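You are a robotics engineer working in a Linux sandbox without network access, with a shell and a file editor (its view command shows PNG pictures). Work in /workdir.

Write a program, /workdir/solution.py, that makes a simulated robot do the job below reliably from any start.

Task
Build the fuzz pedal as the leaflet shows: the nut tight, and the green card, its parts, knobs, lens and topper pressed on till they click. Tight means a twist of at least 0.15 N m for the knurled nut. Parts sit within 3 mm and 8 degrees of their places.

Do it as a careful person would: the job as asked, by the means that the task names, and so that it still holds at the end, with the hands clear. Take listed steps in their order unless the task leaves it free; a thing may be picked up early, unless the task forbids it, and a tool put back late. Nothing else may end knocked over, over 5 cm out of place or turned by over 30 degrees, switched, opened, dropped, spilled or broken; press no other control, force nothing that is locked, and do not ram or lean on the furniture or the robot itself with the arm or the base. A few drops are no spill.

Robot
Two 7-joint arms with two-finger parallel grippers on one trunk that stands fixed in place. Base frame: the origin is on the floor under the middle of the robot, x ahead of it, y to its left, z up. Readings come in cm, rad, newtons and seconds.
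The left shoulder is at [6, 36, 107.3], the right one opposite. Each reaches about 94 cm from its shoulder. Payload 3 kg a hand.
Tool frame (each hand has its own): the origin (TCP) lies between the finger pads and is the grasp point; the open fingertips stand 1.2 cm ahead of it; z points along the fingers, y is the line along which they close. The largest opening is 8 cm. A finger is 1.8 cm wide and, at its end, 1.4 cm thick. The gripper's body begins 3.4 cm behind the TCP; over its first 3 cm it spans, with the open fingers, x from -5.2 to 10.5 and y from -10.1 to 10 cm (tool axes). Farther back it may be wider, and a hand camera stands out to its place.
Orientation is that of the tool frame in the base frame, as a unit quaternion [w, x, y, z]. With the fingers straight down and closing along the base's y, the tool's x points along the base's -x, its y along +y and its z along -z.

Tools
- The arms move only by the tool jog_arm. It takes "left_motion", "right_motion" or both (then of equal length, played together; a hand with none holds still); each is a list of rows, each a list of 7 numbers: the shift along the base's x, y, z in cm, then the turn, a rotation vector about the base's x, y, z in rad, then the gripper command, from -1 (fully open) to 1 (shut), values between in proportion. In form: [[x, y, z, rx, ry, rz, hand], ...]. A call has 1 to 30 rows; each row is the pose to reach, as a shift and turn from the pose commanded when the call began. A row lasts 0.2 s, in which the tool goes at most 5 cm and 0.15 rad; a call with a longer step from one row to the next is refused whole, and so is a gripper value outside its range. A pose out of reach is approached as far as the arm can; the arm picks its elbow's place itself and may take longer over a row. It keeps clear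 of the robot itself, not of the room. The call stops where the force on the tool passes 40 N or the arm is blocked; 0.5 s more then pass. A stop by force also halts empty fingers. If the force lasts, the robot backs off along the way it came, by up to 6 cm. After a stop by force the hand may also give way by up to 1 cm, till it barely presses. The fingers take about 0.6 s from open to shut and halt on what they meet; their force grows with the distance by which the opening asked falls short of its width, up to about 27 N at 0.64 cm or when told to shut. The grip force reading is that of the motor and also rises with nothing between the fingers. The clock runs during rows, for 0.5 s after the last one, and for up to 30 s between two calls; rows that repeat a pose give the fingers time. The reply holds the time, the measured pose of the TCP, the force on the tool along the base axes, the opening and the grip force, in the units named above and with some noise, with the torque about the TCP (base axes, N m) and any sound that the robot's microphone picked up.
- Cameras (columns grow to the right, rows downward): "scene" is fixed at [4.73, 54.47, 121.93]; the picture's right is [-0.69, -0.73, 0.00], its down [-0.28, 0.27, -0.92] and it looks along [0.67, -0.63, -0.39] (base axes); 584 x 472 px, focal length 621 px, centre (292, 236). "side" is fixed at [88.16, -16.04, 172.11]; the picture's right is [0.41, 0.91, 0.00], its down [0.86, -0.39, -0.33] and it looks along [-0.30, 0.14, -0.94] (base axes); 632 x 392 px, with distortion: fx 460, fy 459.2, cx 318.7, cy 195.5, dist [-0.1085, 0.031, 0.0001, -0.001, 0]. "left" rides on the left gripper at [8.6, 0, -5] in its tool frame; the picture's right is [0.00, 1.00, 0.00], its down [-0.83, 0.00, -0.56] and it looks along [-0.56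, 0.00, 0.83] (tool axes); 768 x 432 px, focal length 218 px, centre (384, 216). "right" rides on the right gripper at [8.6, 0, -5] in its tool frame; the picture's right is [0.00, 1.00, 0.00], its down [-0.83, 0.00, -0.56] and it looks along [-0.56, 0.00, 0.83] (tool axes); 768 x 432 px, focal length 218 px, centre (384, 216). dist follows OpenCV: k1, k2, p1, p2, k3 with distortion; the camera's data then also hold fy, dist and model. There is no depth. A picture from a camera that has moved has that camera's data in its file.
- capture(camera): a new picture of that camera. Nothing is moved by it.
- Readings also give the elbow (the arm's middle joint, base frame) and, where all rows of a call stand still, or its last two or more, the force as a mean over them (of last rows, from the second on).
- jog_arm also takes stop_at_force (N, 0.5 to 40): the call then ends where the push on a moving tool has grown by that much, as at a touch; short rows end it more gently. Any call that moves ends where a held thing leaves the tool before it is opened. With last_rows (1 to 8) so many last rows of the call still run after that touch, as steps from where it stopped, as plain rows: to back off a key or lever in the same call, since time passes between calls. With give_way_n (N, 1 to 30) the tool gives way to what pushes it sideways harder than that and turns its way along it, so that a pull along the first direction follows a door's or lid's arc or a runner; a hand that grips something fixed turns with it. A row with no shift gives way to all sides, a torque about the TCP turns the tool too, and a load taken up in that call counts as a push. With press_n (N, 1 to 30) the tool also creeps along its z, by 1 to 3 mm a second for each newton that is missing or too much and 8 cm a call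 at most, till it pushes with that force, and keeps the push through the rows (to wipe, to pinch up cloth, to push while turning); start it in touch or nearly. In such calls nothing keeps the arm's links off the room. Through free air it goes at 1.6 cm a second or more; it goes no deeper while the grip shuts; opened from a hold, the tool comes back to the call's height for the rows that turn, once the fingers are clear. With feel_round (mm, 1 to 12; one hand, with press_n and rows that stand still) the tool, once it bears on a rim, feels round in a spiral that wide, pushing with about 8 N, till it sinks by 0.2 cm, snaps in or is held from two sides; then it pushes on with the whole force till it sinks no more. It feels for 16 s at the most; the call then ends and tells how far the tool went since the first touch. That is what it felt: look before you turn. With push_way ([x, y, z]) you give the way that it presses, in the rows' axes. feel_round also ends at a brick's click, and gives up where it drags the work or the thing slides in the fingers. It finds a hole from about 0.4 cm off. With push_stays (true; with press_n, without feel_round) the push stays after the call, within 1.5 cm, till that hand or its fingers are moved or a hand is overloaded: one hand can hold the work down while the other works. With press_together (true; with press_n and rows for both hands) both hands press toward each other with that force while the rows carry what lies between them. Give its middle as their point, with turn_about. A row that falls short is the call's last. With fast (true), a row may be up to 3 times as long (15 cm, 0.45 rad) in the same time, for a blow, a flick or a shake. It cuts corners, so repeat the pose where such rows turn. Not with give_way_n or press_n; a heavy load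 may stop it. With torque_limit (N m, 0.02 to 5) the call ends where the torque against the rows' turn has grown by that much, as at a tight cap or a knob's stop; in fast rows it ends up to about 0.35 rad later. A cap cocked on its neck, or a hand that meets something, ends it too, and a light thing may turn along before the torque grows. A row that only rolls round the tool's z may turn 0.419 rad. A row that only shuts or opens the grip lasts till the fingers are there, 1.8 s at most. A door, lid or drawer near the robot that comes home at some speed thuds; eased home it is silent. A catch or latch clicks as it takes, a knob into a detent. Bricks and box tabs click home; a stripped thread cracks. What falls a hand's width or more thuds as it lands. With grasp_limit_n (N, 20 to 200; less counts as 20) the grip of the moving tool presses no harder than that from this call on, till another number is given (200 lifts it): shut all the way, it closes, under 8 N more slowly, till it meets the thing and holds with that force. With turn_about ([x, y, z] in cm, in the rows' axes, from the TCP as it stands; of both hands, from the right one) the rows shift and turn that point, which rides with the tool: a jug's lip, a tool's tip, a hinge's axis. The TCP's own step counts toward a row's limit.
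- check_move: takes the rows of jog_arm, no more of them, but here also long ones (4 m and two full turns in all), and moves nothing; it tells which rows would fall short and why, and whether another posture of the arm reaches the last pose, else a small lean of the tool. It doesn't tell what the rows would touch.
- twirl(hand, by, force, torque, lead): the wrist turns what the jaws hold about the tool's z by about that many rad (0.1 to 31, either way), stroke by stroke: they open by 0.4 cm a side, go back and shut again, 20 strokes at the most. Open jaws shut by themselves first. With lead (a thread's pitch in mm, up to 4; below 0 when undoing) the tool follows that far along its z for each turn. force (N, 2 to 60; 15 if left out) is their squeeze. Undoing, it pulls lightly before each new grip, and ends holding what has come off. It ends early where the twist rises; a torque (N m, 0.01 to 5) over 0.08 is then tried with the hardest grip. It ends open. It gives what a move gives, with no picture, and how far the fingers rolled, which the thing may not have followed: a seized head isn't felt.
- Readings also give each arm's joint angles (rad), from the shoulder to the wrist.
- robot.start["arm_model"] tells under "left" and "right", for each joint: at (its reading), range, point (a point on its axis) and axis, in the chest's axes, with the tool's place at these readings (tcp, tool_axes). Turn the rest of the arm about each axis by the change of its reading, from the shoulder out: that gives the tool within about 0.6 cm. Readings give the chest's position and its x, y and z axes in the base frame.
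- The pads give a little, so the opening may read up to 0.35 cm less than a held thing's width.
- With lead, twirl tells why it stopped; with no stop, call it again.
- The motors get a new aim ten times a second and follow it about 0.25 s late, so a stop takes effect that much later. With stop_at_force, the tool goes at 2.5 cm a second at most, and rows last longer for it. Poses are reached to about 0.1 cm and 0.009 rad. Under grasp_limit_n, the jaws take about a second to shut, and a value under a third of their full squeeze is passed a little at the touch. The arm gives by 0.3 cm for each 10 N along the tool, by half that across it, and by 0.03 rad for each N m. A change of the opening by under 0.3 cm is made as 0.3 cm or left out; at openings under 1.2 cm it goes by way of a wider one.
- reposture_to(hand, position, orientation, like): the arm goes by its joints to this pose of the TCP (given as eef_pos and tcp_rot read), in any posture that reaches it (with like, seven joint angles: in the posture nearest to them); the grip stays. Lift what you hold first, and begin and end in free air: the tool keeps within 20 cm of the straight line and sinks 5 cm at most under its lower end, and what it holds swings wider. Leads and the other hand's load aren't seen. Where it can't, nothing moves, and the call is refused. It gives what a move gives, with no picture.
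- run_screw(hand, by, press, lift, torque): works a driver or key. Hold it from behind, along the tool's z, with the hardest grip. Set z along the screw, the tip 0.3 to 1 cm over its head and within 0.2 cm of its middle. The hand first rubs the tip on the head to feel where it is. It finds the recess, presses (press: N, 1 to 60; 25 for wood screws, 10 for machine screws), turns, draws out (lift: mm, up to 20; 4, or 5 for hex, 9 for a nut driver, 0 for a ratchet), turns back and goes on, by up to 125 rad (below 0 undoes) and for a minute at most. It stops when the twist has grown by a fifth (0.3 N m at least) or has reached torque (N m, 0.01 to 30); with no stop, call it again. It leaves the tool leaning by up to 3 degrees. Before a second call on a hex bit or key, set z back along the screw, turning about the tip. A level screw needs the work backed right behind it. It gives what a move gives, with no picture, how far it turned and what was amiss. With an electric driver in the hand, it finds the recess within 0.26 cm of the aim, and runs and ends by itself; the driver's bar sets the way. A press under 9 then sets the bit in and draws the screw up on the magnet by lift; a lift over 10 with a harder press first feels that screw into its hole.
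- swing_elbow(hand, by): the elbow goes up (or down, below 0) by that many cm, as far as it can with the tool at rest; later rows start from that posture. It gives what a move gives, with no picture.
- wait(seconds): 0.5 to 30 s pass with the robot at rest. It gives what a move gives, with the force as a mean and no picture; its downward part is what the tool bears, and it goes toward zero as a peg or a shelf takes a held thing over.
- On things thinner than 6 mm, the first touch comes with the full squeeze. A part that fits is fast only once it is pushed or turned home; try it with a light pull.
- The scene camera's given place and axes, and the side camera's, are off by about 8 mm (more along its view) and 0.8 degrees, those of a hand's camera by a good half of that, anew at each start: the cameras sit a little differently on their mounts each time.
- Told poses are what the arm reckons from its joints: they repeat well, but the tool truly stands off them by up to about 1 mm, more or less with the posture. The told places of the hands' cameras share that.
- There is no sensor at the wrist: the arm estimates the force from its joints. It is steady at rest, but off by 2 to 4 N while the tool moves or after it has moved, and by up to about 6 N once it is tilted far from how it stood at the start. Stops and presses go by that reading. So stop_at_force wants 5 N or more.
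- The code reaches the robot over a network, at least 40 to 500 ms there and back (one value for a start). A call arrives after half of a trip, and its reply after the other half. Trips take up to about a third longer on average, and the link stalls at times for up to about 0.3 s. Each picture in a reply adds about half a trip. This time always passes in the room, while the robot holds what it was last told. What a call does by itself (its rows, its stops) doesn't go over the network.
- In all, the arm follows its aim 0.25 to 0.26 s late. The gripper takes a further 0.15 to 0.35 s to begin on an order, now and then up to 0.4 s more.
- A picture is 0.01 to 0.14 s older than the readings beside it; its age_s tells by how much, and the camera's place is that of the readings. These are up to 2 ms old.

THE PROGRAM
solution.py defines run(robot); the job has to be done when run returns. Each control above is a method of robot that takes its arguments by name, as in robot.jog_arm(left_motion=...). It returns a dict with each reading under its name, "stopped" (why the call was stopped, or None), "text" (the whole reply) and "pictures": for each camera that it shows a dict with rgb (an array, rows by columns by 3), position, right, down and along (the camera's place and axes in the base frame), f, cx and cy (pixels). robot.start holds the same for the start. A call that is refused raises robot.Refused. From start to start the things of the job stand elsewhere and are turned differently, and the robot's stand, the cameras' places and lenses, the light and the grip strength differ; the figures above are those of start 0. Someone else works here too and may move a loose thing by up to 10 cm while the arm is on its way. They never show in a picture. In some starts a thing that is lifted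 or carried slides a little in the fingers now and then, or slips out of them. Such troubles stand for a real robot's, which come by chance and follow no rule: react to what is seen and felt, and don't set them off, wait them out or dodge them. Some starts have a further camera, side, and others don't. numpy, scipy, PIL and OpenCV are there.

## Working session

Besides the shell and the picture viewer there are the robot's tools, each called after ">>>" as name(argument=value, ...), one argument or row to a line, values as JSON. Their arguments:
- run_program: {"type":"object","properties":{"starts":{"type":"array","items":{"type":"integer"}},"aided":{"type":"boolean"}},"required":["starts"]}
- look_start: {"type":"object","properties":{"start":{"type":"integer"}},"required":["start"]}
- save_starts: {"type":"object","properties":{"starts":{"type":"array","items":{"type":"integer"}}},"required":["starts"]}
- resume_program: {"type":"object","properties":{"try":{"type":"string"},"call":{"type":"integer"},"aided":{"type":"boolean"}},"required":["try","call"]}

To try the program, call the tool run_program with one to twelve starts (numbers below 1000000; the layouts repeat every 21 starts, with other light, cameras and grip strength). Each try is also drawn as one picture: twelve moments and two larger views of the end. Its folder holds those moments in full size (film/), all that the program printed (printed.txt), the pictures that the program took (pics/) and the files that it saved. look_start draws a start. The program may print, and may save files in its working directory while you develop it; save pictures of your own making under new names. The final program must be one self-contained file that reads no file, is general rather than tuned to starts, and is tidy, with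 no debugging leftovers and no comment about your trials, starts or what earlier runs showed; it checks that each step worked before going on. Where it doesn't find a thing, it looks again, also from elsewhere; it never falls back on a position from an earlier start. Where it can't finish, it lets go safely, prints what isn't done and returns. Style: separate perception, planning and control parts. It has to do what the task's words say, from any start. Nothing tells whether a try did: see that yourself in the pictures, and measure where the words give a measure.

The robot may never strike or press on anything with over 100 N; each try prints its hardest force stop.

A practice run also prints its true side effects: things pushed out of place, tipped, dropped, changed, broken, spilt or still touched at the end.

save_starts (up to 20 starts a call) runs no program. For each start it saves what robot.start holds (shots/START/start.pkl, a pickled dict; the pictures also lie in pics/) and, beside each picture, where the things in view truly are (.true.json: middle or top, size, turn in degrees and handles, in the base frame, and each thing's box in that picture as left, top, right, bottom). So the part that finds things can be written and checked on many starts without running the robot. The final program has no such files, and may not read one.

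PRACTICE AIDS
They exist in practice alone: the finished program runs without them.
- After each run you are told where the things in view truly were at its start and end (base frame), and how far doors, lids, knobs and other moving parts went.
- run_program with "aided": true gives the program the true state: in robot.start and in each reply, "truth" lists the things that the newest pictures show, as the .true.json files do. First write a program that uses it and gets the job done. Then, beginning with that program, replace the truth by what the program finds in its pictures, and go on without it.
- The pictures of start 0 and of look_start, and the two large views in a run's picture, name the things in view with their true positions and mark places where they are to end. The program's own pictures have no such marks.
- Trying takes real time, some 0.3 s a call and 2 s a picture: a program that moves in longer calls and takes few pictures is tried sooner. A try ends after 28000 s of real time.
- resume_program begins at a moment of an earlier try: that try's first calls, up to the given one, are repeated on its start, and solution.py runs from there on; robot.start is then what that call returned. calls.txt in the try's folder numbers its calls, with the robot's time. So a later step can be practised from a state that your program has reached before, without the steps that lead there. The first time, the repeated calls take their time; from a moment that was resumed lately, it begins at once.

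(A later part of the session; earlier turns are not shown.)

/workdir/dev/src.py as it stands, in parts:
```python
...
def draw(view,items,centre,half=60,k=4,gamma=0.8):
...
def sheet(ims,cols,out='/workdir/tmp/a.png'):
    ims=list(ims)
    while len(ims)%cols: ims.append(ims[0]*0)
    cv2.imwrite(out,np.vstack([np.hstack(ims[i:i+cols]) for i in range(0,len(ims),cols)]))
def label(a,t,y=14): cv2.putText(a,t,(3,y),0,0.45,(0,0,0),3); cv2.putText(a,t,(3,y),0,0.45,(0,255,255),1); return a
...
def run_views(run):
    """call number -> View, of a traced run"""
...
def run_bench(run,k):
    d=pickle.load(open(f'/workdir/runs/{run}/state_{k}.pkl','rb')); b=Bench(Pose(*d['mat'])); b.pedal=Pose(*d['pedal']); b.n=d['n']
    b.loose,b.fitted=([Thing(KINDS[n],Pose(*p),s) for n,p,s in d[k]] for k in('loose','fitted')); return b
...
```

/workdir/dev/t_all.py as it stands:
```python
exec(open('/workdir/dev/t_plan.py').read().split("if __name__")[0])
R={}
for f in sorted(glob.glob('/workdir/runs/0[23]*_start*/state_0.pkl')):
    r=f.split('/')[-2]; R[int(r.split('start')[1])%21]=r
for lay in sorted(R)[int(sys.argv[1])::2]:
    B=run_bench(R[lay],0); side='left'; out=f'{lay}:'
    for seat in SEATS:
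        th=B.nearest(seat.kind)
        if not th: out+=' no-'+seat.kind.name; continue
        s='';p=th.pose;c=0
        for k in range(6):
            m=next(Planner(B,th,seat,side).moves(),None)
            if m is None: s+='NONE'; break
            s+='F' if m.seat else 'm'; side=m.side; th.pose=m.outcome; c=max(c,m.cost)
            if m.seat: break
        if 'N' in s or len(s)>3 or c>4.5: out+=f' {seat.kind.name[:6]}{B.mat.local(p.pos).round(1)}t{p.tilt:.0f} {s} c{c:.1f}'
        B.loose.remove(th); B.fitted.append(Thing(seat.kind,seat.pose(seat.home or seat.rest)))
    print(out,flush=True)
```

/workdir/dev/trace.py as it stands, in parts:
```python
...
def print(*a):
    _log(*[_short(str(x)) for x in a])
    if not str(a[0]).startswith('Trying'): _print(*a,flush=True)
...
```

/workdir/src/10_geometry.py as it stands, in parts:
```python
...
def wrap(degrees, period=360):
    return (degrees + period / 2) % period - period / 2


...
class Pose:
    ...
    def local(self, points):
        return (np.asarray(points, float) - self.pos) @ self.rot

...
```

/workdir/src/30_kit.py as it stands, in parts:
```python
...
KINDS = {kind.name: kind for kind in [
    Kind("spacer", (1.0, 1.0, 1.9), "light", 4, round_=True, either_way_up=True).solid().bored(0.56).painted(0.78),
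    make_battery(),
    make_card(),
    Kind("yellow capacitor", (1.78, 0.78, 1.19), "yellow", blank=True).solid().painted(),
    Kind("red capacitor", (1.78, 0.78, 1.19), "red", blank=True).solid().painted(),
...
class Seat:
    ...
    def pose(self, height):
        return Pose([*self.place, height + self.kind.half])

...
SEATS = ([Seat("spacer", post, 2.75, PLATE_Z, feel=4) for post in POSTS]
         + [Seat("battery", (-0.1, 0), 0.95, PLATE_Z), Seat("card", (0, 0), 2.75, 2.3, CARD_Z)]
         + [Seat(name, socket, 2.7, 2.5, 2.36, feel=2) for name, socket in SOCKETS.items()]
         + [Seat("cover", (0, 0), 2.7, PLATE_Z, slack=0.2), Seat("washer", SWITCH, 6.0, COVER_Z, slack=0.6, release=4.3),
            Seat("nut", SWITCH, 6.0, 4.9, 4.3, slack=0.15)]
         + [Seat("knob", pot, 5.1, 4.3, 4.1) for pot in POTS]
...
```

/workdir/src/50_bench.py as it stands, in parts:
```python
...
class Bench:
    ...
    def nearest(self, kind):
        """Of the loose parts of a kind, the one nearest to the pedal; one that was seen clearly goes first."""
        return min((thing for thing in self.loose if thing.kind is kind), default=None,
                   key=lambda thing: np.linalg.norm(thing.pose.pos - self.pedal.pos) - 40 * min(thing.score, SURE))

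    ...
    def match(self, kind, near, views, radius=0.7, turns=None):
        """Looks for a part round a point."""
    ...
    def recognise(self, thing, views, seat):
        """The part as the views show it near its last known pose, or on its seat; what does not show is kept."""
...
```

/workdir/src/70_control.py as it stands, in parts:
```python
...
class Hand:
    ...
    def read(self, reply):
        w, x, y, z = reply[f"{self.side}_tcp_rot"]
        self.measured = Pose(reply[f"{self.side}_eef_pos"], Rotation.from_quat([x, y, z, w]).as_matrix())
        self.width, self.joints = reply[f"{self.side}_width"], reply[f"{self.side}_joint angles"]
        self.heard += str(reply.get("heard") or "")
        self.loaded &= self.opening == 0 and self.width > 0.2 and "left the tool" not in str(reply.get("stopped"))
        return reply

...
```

```bash
cd /workdir && tail -2 tmp/r1.txt | cut -c1-100; cat dev/mock.py | head -70; pgrep -af python | head
```

```text
  no knob 
  33s
# crude stand-in for the robot: flat-shaded pictures, parts that stick in the grip. Only for catching coding errors.
import sys,os; os.makedirs('/workdir/tmp/mock',exist_ok=True); os.chdir('/workdir/tmp/mock')
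exec(open('/workdir/dev/t_plan.py').read().split("def show")[0])
_B=bench_of([f for f in RUNS if f[-10:-8]==sys.argv[1]][0]); _L=[(t.kind.name,t.pose.pos,t.pose.rot) for t in _B.loose]; _M=(_B.pedal.pos,_B.pedal.rot)
exec(compile(open('/workdir/solution.py').read(),'solution.py','exec'))
COL=dict(red=(200,30,30),orange=(220,110,30),yellow=(220,190,30),green=(30,140,60),blue=(30,70,120),black=(35,35,35),light=(215,215,210))
class Mock:
    class Refused(Exception): pass
    def __init__(s):
        s.mat=Pose(*_M); s.things=[Thing(KINDS[n],Pose(p,r)) for n,p,r in _L]; s.t=0; s.held=None; s.rng=np.random.default_rng(0); s.turns=0
        s.pose={k:Pose(p,tool_axes(0)) for k,p in(('left',(60,11,107)),('right',(45,-30,100)))}; s.w=dict(left=8.,right=8.); s.q=dict(left=0.,right=0.); s.start=s.reply()
    def reply(s,**k):
        r=dict(time=s.t,stopped=None,text='',pictures={})
        for h,p in s.pose.items():
            x,y,z,w=Rotation.from_matrix(p.rot).as_quat(); r.update({h+'_eef_pos':p.pos.round(2),h+'_tcp_rot':[w,x,y,z],h+'_width':round(s.w[h],2),h+'_wrist_force':[0,0,0],h+'_torque':[0,0,0],h+'_joint angles':[0,0,s.q[h],0,0,0,0]})
        return {**r,**k}
    def check_move(s,**k): return s.reply(text='every row is in reach')
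    def twirl(s,hand,by,**k):
        s.turns+=1; s.w[hand]=3.9; p=s.pose[hand]; s.pose[hand]=Pose(p.pos,turn(-by*Z)@p.rot); return s.reply(stopped='rose to the torque' if s.turns>2 else None)
    def reposture_to(s,hand,position,**k): s.pose[hand]=Pose(position,tool_axes(0)); s.q[hand]=0.; return s.reply()
    def jog_arm(s,left_motion=None,right_motion=None,**k):
        h='left' if left_motion else 'right'; rows=np.array(left_motion or right_motion); p0=s.pose[h]; assert len(rows)<=30; s.t+=.2*len(rows)+.5; s.q[h]+=.01; out={}
        for r in rows:
            p=Pose(p0.pos+r[:3],turn(r[3:6])@p0.rot); assert np.linalg.norm(p.pos-s.pose[h].pos)<5 and degrees_apart(p.rot,s.pose[h].rot)<8.6,'step'; s.pose[h]=p
            w=4*(1-r[6]); assert 0<=w<=8
            if s.held: s.held[0].pose=p@s.held[1]
            if s.held and w>0:
                t=s.held[0]; s.held=None; q=s.mat.local(t.pose.pos); rot=levelled(t.kind,t.pose.rot); z=76-(t.kind.skin@rot[2]).min()
                for seat in SEATS:
                    if seat.kind is t.kind and np.linalg.norm(q[:2]-seat.place)<.3: z=76+seat.rest+t.kind.half
                t.pose=Pose([*t.pose.pos[:2],z],rot)
            if w==0 and not s.held and s.w[h]>0 and len(rows)==3:
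                t=min(s.things,key=lambda t:np.linalg.norm(t.pose.pos-p(.6*Z)))
                if np.linalg.norm(t.pose.pos-p(.6*Z))<1.6: s.held=t,p.inverse()@t.pose; s.w[h]=np.ptp(t.kind.skin@s.held[1].rot[1])-.08
            if not s.held: s.w[h]=w
            if s.held and 'stop_at_force' not in k and s.rng.random()<float(os.environ.get('SLIP',0)):
                t=s.held[0]; s.held=None; s.w[h]=0; rot=levelled(t.kind,t.pose.rot); t.pose=Pose([*t.pose.pos[:2],76-(t.kind.skin@rot[2]).min()],rot); print('MOCK slip'); return s.reply(stopped='slipped')
        if k.get('stop_at_force',0)>=19: out['heard']='snap' if s.rng.random()<.8 else ''
        return s.reply(**out)
    def capture(s,camera):
        e=s.pose[camera]@CAMERA_MOUNT; a=np.full((432,768,3),185,np.uint8); F=[]
        def P(x): q=e.local(x); return ((q[:,:2]/np.maximum(q[:,2:],.3)*218+[383.5,215.5])*16).astype(np.int32)
        for i,(sh,po,col) in enumerate([(MAT,s.mat,(70,100,150)),(NEST,s.mat,(120,100,70))]+[(t.kind.shape,t.pose,COL[t.kind.tint]) for t in s.things]):
            for j,c in enumerate(sh.corners):
                w=po(c); F.append((-99+i if i<2 and j==0 else w[:,2].max(),w,col if j==0 else (200,200,200)))
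            if i>1:
                for tint,pr in s.things[i-2].kind.probes.items():
                    if tint not in(s.things[i-2].kind.tint,'navy'): F+=[(po(sh.corners[0])[:,2].max()+.01,po(q[:3]+.16*np.vstack([np.eye(3),-np.eye(3)])*(1-abs(q[3:]))),COL[tint]) for q in pr if (po.rot@q[3:])@(e.pos-po(q[:3]))>0]
        for _,w,col in sorted(F,key=lambda f:f[0]):
            n=len(w)//2
            if len(w)>40 or np.ptp(w[:,1])>30:
                if np.ptp(w[:,1])>30:
                    for y in range(-33,33,3):
                        for x in range(-3,4):
                            q=s.mat(lifted(rectangle(3,3,3*x,y+1.5),0))
                            if e.local(q)[:,2].min()>.5: cv2.fillConvexPoly(a,P(q),col,cv2.LINE_8,4)
                    continue
            if e.local(w)[:,2].min()<.5: continue
            cv2.fillConvexPoly(a,cv2.convexHull(P(w)),tuple(int(c*.72) for c in col) if len(w)>6 else col,cv2.LINE_AA,4)
            if len(w)>6: cv2.fillConvexPoly(a,cv2.convexHull(P(min(w[:n],w[n:],key=lambda q:np.linalg.norm(q.mean(0)-e.pos)))),col,cv2.LINE_AA,4)
        for u,v in [*[x for ed in FINGER_EDGES*[1,-1,1] for x in both_fingers(ed,s.w[camera])],BODY_EDGE]:
            q=P(s.pose[camera](np.array([u,v]))); cv2.line(a,q[0].tolist(),q[1].tolist(),(20,20,20),1,cv2.LINE_AA,4)
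        return dict(pictures={camera:dict(rgb=a,position=e.pos,right=e.rot[:,0],down=e.rot[:,1],along=e.rot[:,2],f=218,cx=384,cy=216)})
def calibrate_mount(*a): return 1
def refine_mount(*a): pass
run(Mock())
```

```bash
cd /workdir && sed -i 's/^run(Mock())/READERS.pop("battery")\nrun(Mock())/' dev/mock.py && timeout 400 python3 dev/mock.py 42 2>&1 | tail -3; cp -r src keep/src_037
```

```text
Stopped: the cover would not go on. Not done: cover, washer, nut, knob, knob, knob, topper, lens.
```

>>> run_program(
  starts=[110,113,115,116,117,118,119,120],
  aided=true,
)

```text
start 110: the program ran to its end; ended at 2013 s after 823 calls; force stops 0; side effects: none; picture: runs/037_start110/film.png
truly, at the start (base frame, cm): pedal battery middle [59.8, 31.5, 76.9], turned 132.0 degrees; board spacer middle [81.7, 20.4, 75.9], turned 123.0 degrees; board spacer middle [59.2, 38.7, 75.9], turned 8.0 degrees; board spacer middle [78.0, 17.8, 76.9], turned 7.0 degrees; board spacer middle [79.7, 38.9, 75.9], turned 42.0 degrees; pedal cover middle [69.2, 13.8, 77.8], turned -90.0 degrees; switch washer middle [75.0, -18.5, 77.0], turned -90.0 degrees; pedal circuit card middle [69.2, 22.2, 78.8], turned -90.0 degrees; chip middle [75.4, -5.5, 77.0], turned -90.0 degrees; film capacitor middle [71.2, -27.9, 76.4], turned 79.0 degrees; film capacitor middle [56.4, -9.1, 75.4], turned -52.0 degrees; knurled nut middle [57.7, -21.0, 75.9], turned -65.0 degrees; pedal knob middle [75.4, -25.2, 76.7], turned 120.0 degrees; pedal knob middle [67.8, -24.1, 76.7], turned 57.0 degrees; pedal knob middle [76.4, -29.1, 76.7], turned 118.0 degrees; lamp lens middle [60.5, -26.9, 76.5], turned 48.0 degrees
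truly, at the end (base frame, cm): pedal battery middle [69.3, 3.0, 77.2], turned -90.0 degrees; board spacer middle [74.9, 5.1, 77.2], turned 124.0 degrees; board spacer middle [74.9, 1.1, 77.2], turned 7.0 degrees; pedal cover middle [69.3, 3.1, 78.2], turned -90.0 degrees; switch washer middle [65.2, 3.1, 80.1], turned -89.0 degrees; pedal circuit card middle [69.3, 3.1, 80.1], turned -90.0 degrees; chip middle [68.3, 4.6, 78.8], turned -90.0 degrees; film capacitor middle [69.6, 1.4, 79.0], turned 89.0 degrees; film capacitor middle [67.2, 1.4, 79.0], turned -90.0 degrees; knurled nut middle [65.1, 3.1, 80.7], turned -74.0 degrees; pedal knob middle [73.9, 4.5, 80.9], turned -90.0 degrees; pedal knob middle [73.9, 1.7, 80.9], turned -89.0 degrees; pedal knob middle [71.3, 3.1, 80.9], turned -90.0 degrees; lamp lens middle [68.3, 3.1, 80.6], turned 48.0 degrees; switch topper middle [65.1, 3.1, 82.0], turned 179.0 degrees
The pedal is built.

start 113: the program ran to its end; ended at 2248 s after 1130 calls; force stops 0; side effects: none; picture: runs/037_start113/film.png
truly, at the start (base frame, cm): pedal battery middle [70.6, 2.4, 76.6], turned 63.0 degrees; board spacer middle [55.1, 26.9, 75.9], turned -84.0 degrees; board spacer middle [49.8, 12.7, 76.9], turned -2.0 degrees; board spacer middle [59.0, 12.7, 76.9], turned -107.0 degrees; board spacer middle [72.8, 15.6, 75.9], turned 104.0 degrees; pedal cover middle [59.2, -1.2, 77.8], turned -90.0 degrees; switch washer middle [65.0, -33.5, 77.0], turned -90.0 degrees; pedal circuit card middle [59.2, 7.2, 78.8], turned -90.0 degrees; chip middle [54.1, -40.8, 76.4], turned -111.0 degrees; film capacitor middle [47.0, -20.5, 75.4], turned -11.0 degrees; film capacitor middle [46.4, -13.9,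 75.4], turned -35.0 degrees; knurled nut middle [47.8, -31.4, 75.9], turned 130.0 degrees; pedal knob middle [55.8, -37.4, 76.7], turned -94.0 degrees; pedal knob middle [47.5, -26.2, 76.1], turned -138.0 degrees; pedal knob middle [53.4, -27.0, 76.7], turned -90.0 degrees; lamp lens middle [69.0, -36.3, 76.5], turned -72.0 degrees
truly, at the end (base frame, cm): pedal battery middle [59.3, -11.9, 77.2], turned -90.0 degrees; board spacer middle [53.7, -10.0, 77.2], turned -84.0 degrees; board spacer middle [64.9, -10.0, 77.2], turned -19.0 degrees; board spacer middle [64.9, -14.0, 77.2], turned -97.0 degrees; pedal cover middle [59.2, -12.0, 78.2], turned -90.0 degrees; switch washer middle [55.1, -11.9, 80.1], turned -90.0 degrees; pedal circuit card middle [59.3, -11.9, 80.1], turned -90.0 degrees; chip middle [58.3, -10.5, 78.8], turned -90.0 degrees; film capacitor middle [59.6, -13.6, 79.0], turned 90.0 degrees; film capacitor middle [57.2, -13.7, 79.0], turned 90.0 degrees; knurled nut middle [55.1, -12.0, 80.7], turned 147.0 degrees; pedal knob middle [61.3, -11.9, 80.9], turned -91.0 degrees; pedal knob middle [63.9, -10.5, 80.9], turned -90.0 degrees; pedal knob middle [63.9, -13.3, 80.9], turned -89.0 degrees; lamp lens middle [58.3, -12.0, 80.6], turned -74.0 degrees; switch topper middle [55.1, -12.0, 82.0], turned -17.0 degrees
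The pedal is built.

start 115: the program ran to its end; ended at 1604 s after 730 calls; force stops 0; side effects: none; picture: runs/037_start115/film.png
truly, at the start (base frame, cm): pedal battery middle [68.9, 32.8, 75.9], turned 14.0 degrees; board spacer middle [79.0, 29.1, 75.9], turned -77.0 degrees; board spacer middle [64.3, 29.6, 75.9], turned -163.0 degrees; board spacer middle [72.0, 16.9, 76.9], turned 57.0 degrees; board spacer middle [84.6, 17.2, 76.9], turned 83.0 degrees; pedal cover middle [74.2, 3.8, 77.8], turned -90.0 degrees; switch washer middle [80.0, -28.5, 77.0], turned -90.0 degrees; pedal circuit card middle [74.2, 12.2, 78.8], turned -90.0 degrees; chip middle [84.6, -24.0, 76.4], turned -9.0 degrees; film capacitor middle [76.2, -36.4, 76.4], turned 99.0 degrees; film capacitor middle [63.0, -14.9, 75.7], turned 178.0 degrees; knurled nut middle [82.7, -37.7, 76.4], turned -23.0 degrees; pedal knob middle [61.4, -7.7, 75.9], turned -93.0 degrees; pedal knob middle [70.2, -32.0, 76.7], turned 53.0 degrees; pedal knob middle [61.7, -34.3, 75.9], turned -105.0 degrees; lamp lens middle [62.5, -24.7, 75.5], turned 86.0 degrees
truly, at the end (base frame, cm): pedal battery middle [74.3, -7.0, 77.2], turned -90.0 degrees; board spacer middle [68.7, -9.0, 77.2], turned -79.0 degrees; board spacer middle [68.7, -5.0, 77.2], turned -162.0 degrees; pedal cover middle [74.3, -6.9, 78.2], turned -90.0 degrees; switch washer middle [70.1, -6.9, 80.1], turned -90.0 degrees; pedal circuit card middle [74.3, -7.0, 80.1], turned -90.0 degrees; chip middle [73.3, -5.5, 78.8], turned -91.0 degrees; film capacitor middle [74.6, -8.7, 79.0], turned 90.0 degrees; film capacitor middle [72.2, -8.7, 79.0], turned 90.0 degrees; knurled nut middle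 [70.1, -7.0, 80.7], turned -42.0 degrees; pedal knob middle [78.9, -8.4, 80.9], turned -90.0 degrees; pedal knob middle [78.9, -5.6, 80.9], turned -89.0 degrees; pedal knob middle [76.3, -7.0, 80.9], turned -90.0 degrees; lamp lens middle [73.3, -7.0, 80.6], turned 88.0 degrees; switch topper middle [70.1, -7.0, 82.0], turned 12.0 degrees
The pedal is built.

start 116: the program ran to its end; ended at 1561 s after 727 calls; force stops 0; side effects: none; picture: runs/037_start116/film.png
truly, at the start (base frame, cm): pedal battery middle [56.0, 28.1, 76.9], turned -17.0 degrees; board spacer middle [61.3, 32.4, 75.9], turned 119.0 degrees; board spacer middle [44.2, 19.3, 76.9], turned -149.0 degrees; board spacer middle [61.2, 21.6, 76.9], turned 64.0 degrees; board spacer middle [52.3, 36.1, 75.9], turned 30.0 degrees; pedal cover middle [54.2, 8.8, 77.8], turned -90.0 degrees; switch washer middle [60.0, -23.5, 77.0], turned -90.0 degrees; pedal circuit card middle [54.2, 17.2, 78.8], turned -90.0 degrees; chip middle [55.9, -26.7, 76.4], turned 77.0 degrees; film capacitor middle [42.5, -24.4, 75.4], turned 46.0 degrees; film capacitor middle [46.8, -32.3, 76.4], turned -96.0 degrees; knurled nut middle [62.3, -33.1, 76.4], turned 1.0 degrees; pedal knob middle [64.3, -26.1, 76.7], turned 104.0 degrees; pedal knob middle [54.2, -17.0, 76.7], turned -90.0 degrees; pedal knob middle [57.7, -33.7, 76.7], turned -62.0 degrees; lamp lens middle [51.3, -30.8, 76.5], turned 12.0 degrees
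truly, at the end (base frame, cm): pedal battery middle [54.2, -1.9, 77.2], turned -90.0 degrees; board spacer middle [59.8, 0.0, 77.2], turned 97.0 degrees; pedal cover middle [54.2, -1.9, 78.2], turned -90.0 degrees; switch washer middle [50.1, -2.0, 80.1], turned -90.0 degrees; pedal circuit card middle [54.3, -2.0, 80.1], turned -90.0 degrees; chip middle [53.3, -0.5, 78.8], turned -90.0 degrees; film capacitor middle [54.6, -3.7, 79.0], turned -90.0 degrees; film capacitor middle [52.2, -3.7, 79.0], turned -90.0 degrees; knurled nut middle [50.1, -2.0, 80.7], turned -13.0 degrees; pedal knob middle [58.9, -0.6, 80.9], turned -90.0 degrees; pedal knob middle [58.9, -3.4, 80.9], turned -88.0 degrees; pedal knob middle [56.3, -2.0, 80.9], turned -90.0 degrees; lamp lens middle [53.3, -2.0, 80.6], turned 14.0 degrees; switch topper middle [50.1, -2.0, 82.0], turned 91.0 degrees; parcel middle [74.2, 67.0, 78.5], turned -90.0 degrees; label cassette middle [77.0, 47.0, 77.4], turned -90.0 degrees
The pedal is built.

start 117: the program ran to its end; ended at 1739 s after 825 calls; force stops 0; side effects: none; picture: runs/037_start117/film.png
truly, at the start (base frame, cm): pedal battery middle [59.9, 44.7, 75.9], turned 23.0 degrees; board spacer middle [59.3, 26.8, 76.9], turned 146.0 degrees; board spacer middle [68.5, 37.5, 76.9], turned -74.0 degrees; board spacer middle [72.0, 32.2, 76.9], turned 170.0 degrees; board spacer middle [82.2, 28.7, 75.9], turned 55.0 degrees; pedal cover middle [69.2, 18.8, 77.8], turned -90.0 degrees; switch washer middle [75.0, -13.5, 77.0], turned -90.0 degrees; pedal circuit card middle [69.2, 27.2, 78.8], turned -90.0 degrees; chip middle [59.0, -1.9, 76.4], turned -48.0 degrees; film capacitor middle [81.5, -5.8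, 75.9], turned 18.0 degrees; film capacitor middle [59.4, -9.4, 76.4], turned -1.0 degrees; knurled nut middle [71.9, -19.6, 76.4], turned -149.0 degrees; pedal knob middle [62.8, -23.4, 76.7], turned -115.0 degrees; pedal knob middle [63.8, -19.4, 76.7], turned 80.0 degrees; pedal knob middle [63.4, -7.0, 76.7], turned -90.0 degrees; lamp lens middle [57.5, 6.4, 75.5], turned -83.0 degrees
truly, at the end (base frame, cm): pedal battery middle [69.3, 7.9, 77.2], turned -90.0 degrees; board spacer middle [74.9, 6.0, 77.2], turned 146.0 degrees; board spacer middle [63.7, 9.9, 77.2], turned -28.0 degrees; board spacer middle [74.9, 10.0, 77.2], turned -173.0 degrees; board spacer middle [63.7, 6.0, 77.2], turned 54.0 degrees; pedal cover middle [69.2, 7.9, 78.2], turned -90.0 degrees; switch washer middle [65.1, 7.9, 80.1], turned -90.0 degrees; pedal circuit card middle [69.3, 8.0, 80.1], turned -90.0 degrees; chip middle [68.3, 9.4, 78.8], turned -88.0 degrees; film capacitor middle [69.6, 6.3, 79.0], turned 90.0 degrees; film capacitor middle [67.2, 6.2, 79.0], turned -90.0 degrees; knurled nut middle [65.1, 7.9, 80.7], turned -165.0 degrees; pedal knob middle [71.3, 8.0, 80.9], turned -89.0 degrees; pedal knob middle [73.9, 9.4, 80.9], turned -89.0 degrees; pedal knob middle [73.9, 6.6, 80.9], turned -90.0 degrees; lamp lens middle [68.3, 7.9, 80.6], turned -82.0 degrees
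The pedal is built.

start 118: the program ran to its end; ended at 1901 s after 884 calls; force stops 0; side effects: none; picture: runs/037_start118/film.png
truly, at the start (base frame, cm): pedal battery middle [65.6, 27.8, 76.3], turned 76.0 degrees; board spacer middle [70.3, 16.9, 76.9], turned 28.0 degrees; board spacer middle [82.7, 22.9, 75.9], turned 24.0 degrees; board spacer middle [71.0, 26.9, 75.9], turned -111.0 degrees; board spacer middle [76.8, 25.4, 76.9], turned -10.0 degrees; pedal cover middle [69.2, 3.8, 77.8], turned -90.0 degrees; switch washer middle [75.0, -28.5, 77.0], turned -90.0 degrees; pedal circuit card middle [69.2, 12.2, 78.8], turned -90.0 degrees; chip middle [66.4, -32.3, 76.4], turned 46.0 degrees; film capacitor middle [79.0, -34.2, 76.4], turned -78.0 degrees; film capacitor middle [56.6, -9.7, 75.6], turned 128.0 degrees; knurled nut middle [72.8, -39.1, 76.4], turned 176.0 degrees; pedal knob middle [67.6, -37.7, 76.7], turned -98.0 degrees; pedal knob middle [57.9, -31.7, 75.9], turned -92.0 degrees; pedal knob middle [61.1, -37.6, 76.7], turned -45.0 degrees; lamp lens middle [57.8, -27.0, 75.5], turned -5.0 degrees
truly, at the end (base frame, cm): pedal battery middle [69.3, -6.9, 77.2], turned -90.0 degrees; pedal cover middle [69.2, -7.0, 78.2], turned -90.0 degrees; switch washer middle [65.1, -7.0, 80.1], turned -90.0 degrees; pedal circuit card middle [69.3, -7.0, 80.1], turned -90.0 degrees; chip middle [68.3, -5.5, 78.8], turned -90.0 degrees; film capacitor middle [69.6, -8.7, 79.0], turned -90.0 degrees; film capacitor middle [67.2, -8.7, 79.0], turned 90.0 degrees; knurled nut middle [65.1, -7.0, 80.7], turned 162.0 degrees; pedal knob middle [73.9, -5.5, 80.9], turned -89.0 degrees; pedal knob middle [73.9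, -8.3, 80.9], turned -90.0 degrees; pedal knob middle [71.3, -6.9, 80.9], turned -89.0 degrees; lamp lens middle [68.3, -7.0, 80.6], turned -27.0 degrees; switch topper middle [65.1, -7.0, 82.0], turned -91.0 degrees
The pedal is built.

start 119: the program ran to its end; ended at 1609 s after 777 calls; force stops 0; side effects: none; picture: runs/037_start119/film.png
truly, at the start (base frame, cm): pedal battery middle [52.7, 34.5, 75.9], turned -135.0 degrees; board spacer middle [63.0, 23.0, 75.9], turned -170.0 degrees; board spacer middle [58.4, 21.3, 76.9], turned 161.0 degrees; board spacer middle [40.9, 31.9, 75.9], turned -157.0 degrees; board spacer middle [58.3, 12.8, 76.9], turned 25.0 degrees; pedal cover middle [49.2, 8.8, 77.8], turned -90.0 degrees; switch washer middle [55.0, -23.5, 77.0], turned -90.0 degrees; pedal circuit card middle [49.2, 17.2, 78.8], turned -90.0 degrees; chip middle [55.4, -10.5, 77.0], turned -90.0 degrees; film capacitor middle [54.2, -32.4, 76.4], turned -26.0 degrees; film capacitor middle [38.1, -12.2, 76.0], turned 165.0 degrees; knurled nut middle [49.2, -32.4, 76.4], turned 125.0 degrees; pedal knob middle [55.0, -17.0, 76.7], turned -90.0 degrees; pedal knob middle [37.5, -25.6, 75.7], turned 179.0 degrees; pedal knob middle [37.4, -21.4, 75.7], turned -6.0 degrees; lamp lens middle [37.0, -29.8, 75.6], turned 76.0 degrees
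truly, at the end (base frame, cm): pedal battery middle [49.2, -2.0, 77.2], turned -90.0 degrees; board spacer middle [54.8, 0.0, 77.2], turned 159.0 degrees; board spacer middle [43.6, 0.0, 77.2], turned -159.0 degrees; board spacer middle [54.8, -4.0, 77.2], turned 27.0 degrees; pedal cover middle [49.2, -2.0, 78.2], turned -90.0 degrees; switch washer middle [45.0, -2.0, 80.1], turned -74.0 degrees; pedal circuit card middle [49.2, -2.0, 80.1], turned -90.0 degrees; chip middle [48.2, -0.5, 78.8], turned -90.0 degrees; film capacitor middle [49.5, -3.7, 79.0], turned -90.0 degrees; film capacitor middle [47.1, -3.7, 79.0], turned 90.0 degrees; knurled nut middle [45.0, -2.0, 80.7], turned 110.0 degrees; pedal knob middle [53.8, -3.4, 80.9], turned -90.0 degrees; pedal knob middle [51.2, -2.0, 80.9], turned -90.0 degrees; pedal knob middle [53.8, -0.6, 80.9], turned -90.0 degrees; lamp lens middle [48.2, -2.0, 80.6], turned -145.0 degrees; switch topper middle [45.0, -2.0, 82.0], turned -115.0 degrees
The pedal is built.

start 120: the program ran to its end; ended at 1667 s after 757 calls; force stops 0; side effects: none; picture: runs/037_start120/film.png
truly, at the start (base frame, cm): pedal battery middle [44.0, 11.7, 76.9], turned -99.0 degrees; board spacer middle [53.6, 17.9, 76.9], turned 20.0 degrees; board spacer middle [66.6, 20.1, 75.9], turned 68.0 degrees; board spacer middle [54.7, 32.7, 75.9], turned -57.0 degrees; board spacer middle [62.0, 25.0, 76.9], turned 154.0 degrees; pedal cover middle [54.2, 3.8, 77.8], turned -90.0 degrees; switch washer middle [60.0, -28.5, 77.0], turned -90.0 degrees; pedal circuit card middle [54.2, 12.2, 78.8], turned -90.0 degrees; chip middle [67.5, -24.0, 75.4], turned -168.0 degrees; film capacitor middle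 [56.8, -35.4, 76.4], turned 98.0 degrees; film capacitor middle [42.6, -27.3, 75.4], turned -33.0 degrees; knurled nut middle [42.7, -20.1, 75.9], turned -33.0 degrees; pedal knob middle [50.8, -30.7, 76.7], turned 173.0 degrees; pedal knob middle [64.3, -7.4, 76.7], turned 85.0 degrees; pedal knob middle [63.3, -38.3, 76.7], turned -71.0 degrees; lamp lens middle [42.4, -35.6, 75.5], turned -76.0 degrees
truly, at the end (base frame, cm): pedal battery middle [54.2, -7.0, 77.2], turned -90.0 degrees; pedal cover middle [54.2, -7.0, 78.2], turned -90.0 degrees; switch washer middle [50.1, -7.0, 80.1], turned -90.0 degrees; pedal circuit card middle [54.3, -7.0, 80.1], turned -90.0 degrees; chip middle [53.3, -5.5, 78.8], turned -91.0 degrees; film capacitor middle [54.6, -8.7, 79.0], turned 90.0 degrees; film capacitor middle [52.2, -8.7, 79.0], turned -90.0 degrees; knurled nut middle [50.1, -7.0, 80.7], turned -47.0 degrees; pedal knob middle [58.9, -5.6, 80.9], turned -91.0 degrees; pedal knob middle [58.9, -8.4, 80.9], turned -90.0 degrees; pedal knob middle [56.3, -7.0, 80.9], turned -89.0 degrees; lamp lens middle [53.3, -7.0, 80.6], turned -77.0 degrees; switch topper middle [50.1, -7.0, 82.0], turned -68.0 degrees; parcel middle [74.2, 62.0, 78.5], turned -90.0 degrees; label cassette middle [77.0, 42.0, 77.4], turned -90.0 degrees; letter middle [76.8, -55.0, 75.2], turned -178.0 degrees
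The pedal is built.
```

```bash
cd /workdir; python3 dev/sum.py 037
```

```text
start110 OK cpu107 t2013 mem325 n823 | 6red@211[mFmmF]: | 7yellow@325[mmFmmmF]:
start113 OK cpu158 t2248 mem386 n1130 | survey[]:missing [] low ['chip (-5.15,-28.80,0.45) s0.21'] | 4battery@158[mFFFFmmFFFFmmF]:SLIDE[-1.6, 0.0, 0.0]@209; feel x4; battery did not sink on to its seat. x4; fingers met something beside battery. x7; SLIDE[-1.5, -0.1, 0.0]@255; SLIDE[-1.5, -0.0, -0.0]@336; SLIDE[-1.5, -0.0, 0.0]@381 | 6red@495[mmFmmF]: | 7yellow@626[mmFmmmF]:
start115 OK cpu166 t1604 mem349 n730 | survey[]:missing [] low ['chip (10.99,-17.12,0.14) s0.19'] | 4battery@159[F]:NOT | 14knob@600[mFF]:held thing left tool
start116 OK cpu110 t1561 mem326 n727 | 7yellow@269[mFmmmF]:feel | 9cover@450[F]:feel
start117 OK cpu163 t1739 mem325 n825 | survey[]:missing [] low ['red capacitor (12.36,-13.71,-0.11) s0.18'] | 5card@175[FmF]:held thing left tool | 6red@243[mmmF]:short x3 | 7yellow@359[mFmmmF]: | 12knob@650[F]:feel | 14knob@730[F]:NOT
start118 OK cpu174 t1901 mem394 n884 | 2spacer@97[FF]:held thing left tool; NOT | 5card@259[F]:feel | 8chip@382[FmF]:held thing left tool; NOT x2 | 16lens@746[FmmF]:NOT; sweep
start119 OK cpu118 t1609 mem346 n777 | 3spacer@132[F]:feel | 6red@216[mmFmmF]:feel | 8chip@421[mmF]:fingers missed chip. | 13knob@637[F]:feel
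start120 OK cpu117 t1667 mem351 n757 | 5card@179[F]:held thing left tool | 7yellow@257[mmFmmmF]:
```

```bash
cd /workdir && awk '/===== 4/,/===== 5/' runs/037_start113/trace.txt | grep -v "straighten\|  ->" | cut -c1-190 | head -60
```

```text
[158] ===== 4 battery cpu62 r [0.6, 0.3, -0.1, 2.3, 0.6, 0.5, -1.6]
[161]  see battery (11.57,14.25,0.60) yaw151 t18 s0.73 v1  TRUE d[-0.3, 0.2, -0.0] y153 t18
[171]   hover doubt  TRUE d[0.1, -0.1, -0.8] y153 t18
[171]  MAT r c1.7 d0.55 p0.4 w2.79 (11.01,14.66,1.85)y-33p-10 > (1.58,-15.17,2.76)y-63p35  TRUE d[0.1, -0.1, -0.8] y153 t18
[176]     jog 9 (1.57,-15.25,3.65) F [-0.0, -2.0, 1.0] w2.58  touch   
[176]   let go (1.48,-15.08,2.36)
[192]  see battery (1.23,-14.47,0.83) yaw-64 t0 s0.20 v3  TRUE d[-0.8, 1.4, 0.1] y117 t0
[196]   hover doubt  TRUE d[-0.8, 1.4, 0.1] y117 t0
[199]  see battery (1.24,-14.44,0.83) yaw-63 t0 s0.37 v1  TRUE d[-0.8, 1.3, 0.1] y117 t0
[204]   hover doubt  TRUE d[-0.8, 1.3, 0.1] y117 t0
[204]  FIT r c0.3 d0.76 p0.0 w2.58 (1.28,-14.53,1.32)y-63p0 > (0.00,-0.00,1.64)y-0p0  TRUE d[-0.8, 1.3, 0.1] y117 t0
[209]   load w2.58  TRUE d[-1.6, 0.0, 0.0] y-180 t0
[211]     jog 7 (0.11,-0.04,2.19) F [-1.0, 0.0, 1.0] w2.58  touch   
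[212]     jog feel (0.22,0.30,2.19) F [-1.0, -1.0, 5.0] w2.58  None [' [0.11, 0.32, 0.0]']  
[212] Trying again: the battery did not sink on to its seat.
[214]   let go (1.31,-14.48,0.01)
[223]  see battery (1.33,-14.40,0.86) yaw-63 t0 s0.31 v1  TRUE d[-0.7, 1.3, 0.0] y117 t0
[228]  FIT r c0.5 d0.73 p0.0 w4.62 (1.32,-14.40,1.93)y27p0 > (-0.10,0.00,2.22)y90p0  TRUE d[-0.7, 1.3, 0.0] y117 t0
[230]     jog 8 (1.29,-14.40,2.96) F [-2.0, 0.0, 0.0] w5.71  touch   
[230] Trying again: the fingers met something beside the battery.
[237]  see battery (1.35,-14.42,0.86) yaw-63 t0 s0.33 v1  TRUE d[-0.7, 1.3, 0.0] y117 t0
[242]   hover doubt  TRUE d[-0.7, 1.3, 0.0] y117 t0
[245]  see battery (1.34,-14.41,0.85) yaw-63 t0 s0.37 v1  TRUE d[-0.7, 1.3, 0.0] y117 t0
[250]   hover doubt  TRUE d[-0.7, 1.3, 0.0] y117 t0
[250]  FIT r c0.7 d0.72 p0.0 w2.58 (1.34,-14.41,1.92)y-63p0 > (-0.10,0.00,2.22)y-0p0  TRUE d[-0.7, 1.3, 0.0] y117 t0
[255]   load w2.55  TRUE d[-1.5, -0.1, 0.0] y-180 t0
[257]     jog 7 (-0.10,0.06,2.89) F [-1.0, -0.0, 0.0] w2.55  touch   
[258]     jog feel (-0.09,0.29,2.85) F [-2.0, 1.0, 7.0] w2.55  None [' [0.01, 0.24, -0.01]']  
[258] Trying again: the battery did not sink on to its seat.
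[260]   let go (1.42,-14.44,0.07)
[269]  see battery (1.48,-14.44,0.92) yaw-63 t0 s0.32 v1  TRUE d[-0.8, 1.3, -0.0] y117 t0
[273]  FIT r c0.7 d0.76 p0.0 w4.63 (2.14,-14.09,1.99)y27p0 > (-0.10,0.75,2.22)y90p0  TRUE d[-0.7, 1.3, -0.0] y117 t0
[275]     jog 8 (2.10,-14.10,2.98) F [-1.0, -0.0, 2.0] w5.75  touch   
[275] Trying again: the fingers met something beside the battery.
[282]  see battery (1.50,-14.41,0.91) yaw-63 t0 s0.33 v1  TRUE d[-0.8, 1.3, -0.0] y117 t0
[286]  MAT r c0.4 d0.71 p0.0 w4.63 (1.49,-14.41,1.36)y27p0 > (1.50,-15.00,1.33)y87p0  TRUE d[-0.8, 1.3, -0.0] y117 t0
[288]     jog 8 (1.54,-14.44,2.96) F [-2.0, -1.0, 1.0] w5.75  touch   
[288] Trying again: the fingers met something beside the battery.
[295]  see battery (1.51,-14.41,0.91) yaw-63 t0 s0.38 v1  TRUE d[-0.8, 1.3, -0.0] y117 t0
[299]   hover doubt  TRUE d[-0.8, 1.3, -0.0] y117 t0
[302]  see battery (1.48,-14.42,0.91) yaw-63 t0 s0.36 v1  TRUE d[-0.7, 1.3, -0.0] y117 t0
[306]  MAT r c0.8 d0.71 p0.0 w2.59 (1.46,-14.35,1.36)y117p0 > (1.50,-15.00,1.33)y147p0  TRUE d[-0.7, 1.2, -0.0] y117 t0
[311]   let go (1.52,-14.96,0.04)
[317]  see battery (1.53,-14.97,0.85) yaw-33 t0 s0.46 v1  TRUE d[-1.3, 0.8, 0.1] y147 t0
[323]   hover doubt  TRUE d[-1.3, 0.8, 0.1] y147 t0
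[326]  see battery (1.55,-14.96,0.85) yaw-33 t0 s0.36 v1  TRUE d[-1.3, 0.7, 0.1] y147 t0
[331]   hover doubt  TRUE d[-1.3, 0.7, 0.1] y147 t0
[331]  FIT r c0.2 d0.74 p0.0 w2.58 (1.63,-15.01,1.32)y-33p0 > (-0.00,-0.00,1.62)y-0p0  TRUE d[-1.3, 0.7, 0.1] y147 t0
[336]   load w2.58  TRUE d[-1.5, -0.0, -0.0] y179 t0
[338]     jog 7 (0.02,0.04,2.25) F [-1.0, -0.0, 1.0] w2.58  touch   
[339]     jog feel (0.03,0.32,2.24) F [-2.0, -1.0, 7.0] w2.58  None [' [0.01, 0.27, 0.0]']  
[339] Trying again: the battery did not sink on to its seat.
[341]   let go (1.55,-14.93,0.03)
[350]  see battery (1.54,-14.85,0.87) yaw-33 t0 s0.36 v1  TRUE d[-1.2, 0.7, 0.0] y147 t0
[354]  FIT r c0.5 d0.73 p0.0 w4.63 (1.54,-14.84,1.94)y57p0 > (-0.10,0.00,2.22)y90p0  TRUE d[-1.2, 0.7, 0.0] y147 t0
[356]     jog 8 (1.57,-14.86,2.93) F [-1.0, 0.0, 1.0] w5.71  touch   
[356] Trying again: the fingers met something beside the battery.
[363]  see battery (1.54,-14.86,0.87) yaw-33 t0 s0.39 v1  TRUE d[-1.2, 0.8, 0.0] y147 t0
[368]   hover doubt  TRUE d[-1.2, 0.8, 0.0] y147 t0
[371]  see battery (1.56,-14.84,0.87) yaw-33 t0 s0.38 v1  TRUE d[-1.2, 0.7, 0.0] y147 t0
```

```bash
cd /workdir && cat > tmp/v1.py <<'E'
exec(open('/workdir/dev/src.py').read())
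run='037_start113'; V=run_views(run); B=run_bench(run,4); k=KINDS['battery']; seat=SEATS[4]
print([n for n in V.list if 158<n<206])
th=B.nearest(k)
def d(t,v):
    T=[x for x in v.truth if 'battery' in x['name']][0]; return f"{B.pedal.local(t.pose.pos).round(2)} y{t.pose.yaw:.0f} t{t.pose.tilt:.0f} s{t.score:.2f} err{(np.array(T['centre'])-t.pose.pos).round(2)} y{wrap(T['yaw']+90)} t{T['tilt']}"
ns=[n for n in V.list if 158<n<172]; vs=[V[n] for n in ns]; ims=[]
print('start',d(th,vs[0]))
for i in range(1,4):
    s=B.recognise(th,vs[:i],seat); print(ns[:i],d(s,vs[i-1])); th.pose=s.pose
    ims.append(label(draw(vs[i-1],[(k.shape,s.pose)],s.pose.pos,100,2),str(ns[i-1])))
    for r in (0.8,1.4,2.2): print('    r',r,d(B.match(k,th.pose.pos,vs[:i],r),vs[i-1]))
ns=[n for n in V.list if 178<n<193]; vs=[V[n] for n in ns]
for i in range(1,4):
    for r in (0.8,1.4,2.2):
        t0=time.time(); s=B.match(k,B.pedal([1.48,-15.08,2]),vs[:i],r); print(ns[:i],'    r',r,d(s,vs[i-1]),round(time.time()-t0,1))
    ims.append(label(draw(vs[i-1],[(k.shape,s.pose)],s.pose.pos,100,2),str(ns[i-1])))
sheet(ims,3)
E
python3 tmp/v1.py
```

```text
[161, 167, 171, 182, 188, 192, 196, 199, 204]
start [11.53 14.4   0.6 ] y151 t18 s0.49 err[-0.23  0.02  0.  ] y153.0 t18
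[161] [11.57 14.25  0.6 ] y151 t18 s0.73 err[-0.27  0.17 -0.  ] y153.0 t18
    r 0.8 [11.59 14.25  0.77] y151 t15 s0.73 err[-0.28  0.17 -0.17] y153.0 t18
    r 1.4 [11.59 14.25  0.77] y151 t15 s0.73 err[-0.28  0.17 -0.17] y153.0 t18
    r 2.2 [11.59 14.25  0.77] y151 t15 s0.73 err[-0.28  0.17 -0.17] y153.0 t18
[161, 167] [11.16 14.56  1.4 ] y147 t45 s0.44 err[ 0.15 -0.14 -0.8 ] y153.0 t18
    r 0.8 [11.37 14.41  0.93] y150 t31 s0.47 err[-0.06  0.01 -0.33] y153.0 t18
    r 1.4 [11.54 14.28  0.57] y151 t16 s0.32 err[-0.24  0.15  0.03] y153.0 t18
    r 2.2 [11.38 14.34  0.57] y151 t20 s0.39 err[-0.07  0.08  0.03] y153.0 t18
[161, 167, 171] [11.16 14.56  1.4 ] y147 t45 s0.48 err[ 0.15 -0.14 -0.8 ] y153.0 t18
    r 0.8 [11.16 14.56  1.4 ] y147 t45 s0.41 err[ 0.14 -0.14 -0.8 ] y153.0 t18
    r 1.4 [11.16 14.56  1.4 ] y147 t45 s0.41 err[ 0.14 -0.14 -0.8 ] y153.0 t18
    r 2.2 [11.16 14.56  1.4 ] y147 t45 s0.41 err[ 0.14 -0.14 -0.8 ] y153.0 t18
[182]     r 0.8 [  1.33 -14.99   1.29] y103 t90 s0.15 err[-0.88  1.89 -0.39] y117.0 t0 0.1
[182]     r 1.4 [  1.14 -15.11   1.29] y118 t90 s0.14 err[-0.7   2.02 -0.39] y117.0 t0 0.1
[182]     r 2.2 [  0.56 -13.26   0.84] y117 t0 s0.34 err[-0.11  0.17  0.06] y117.0 t0 0.1
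[182, 188]     r 0.8 [  1.72 -15.75   0.86] y111 t0 s0.09 err[-1.28  2.66  0.04] y117.0 t0 0.2
[182, 188]     r 1.4 [  1.77 -16.01   1.28] y121 t90 s0.03 err[-1.32  2.92 -0.38] y117.0 t0 0.2
[182, 188]     r 2.2 [  0.65 -13.25   0.85] y117 t0 s0.37 err[-0.21  0.16  0.05] y117.0 t0 0.2
[182, 188, 192]     r 0.8 [  1.22 -14.47   0.83] y-64 t0 s0.20 err[-0.78  1.38  0.07] y117.0 t0 0.2
[182, 188, 192]     r 1.4 [  1.23 -14.47   0.83] y-64 t0 s0.21 err[-0.78  1.38  0.07] y117.0 t0 0.2
[182, 188, 192]     r 2.2 [  0.69 -13.35   0.82] y117 t0 s0.40 err[-0.24  0.26  0.08] y117.0 t0 0.2
```

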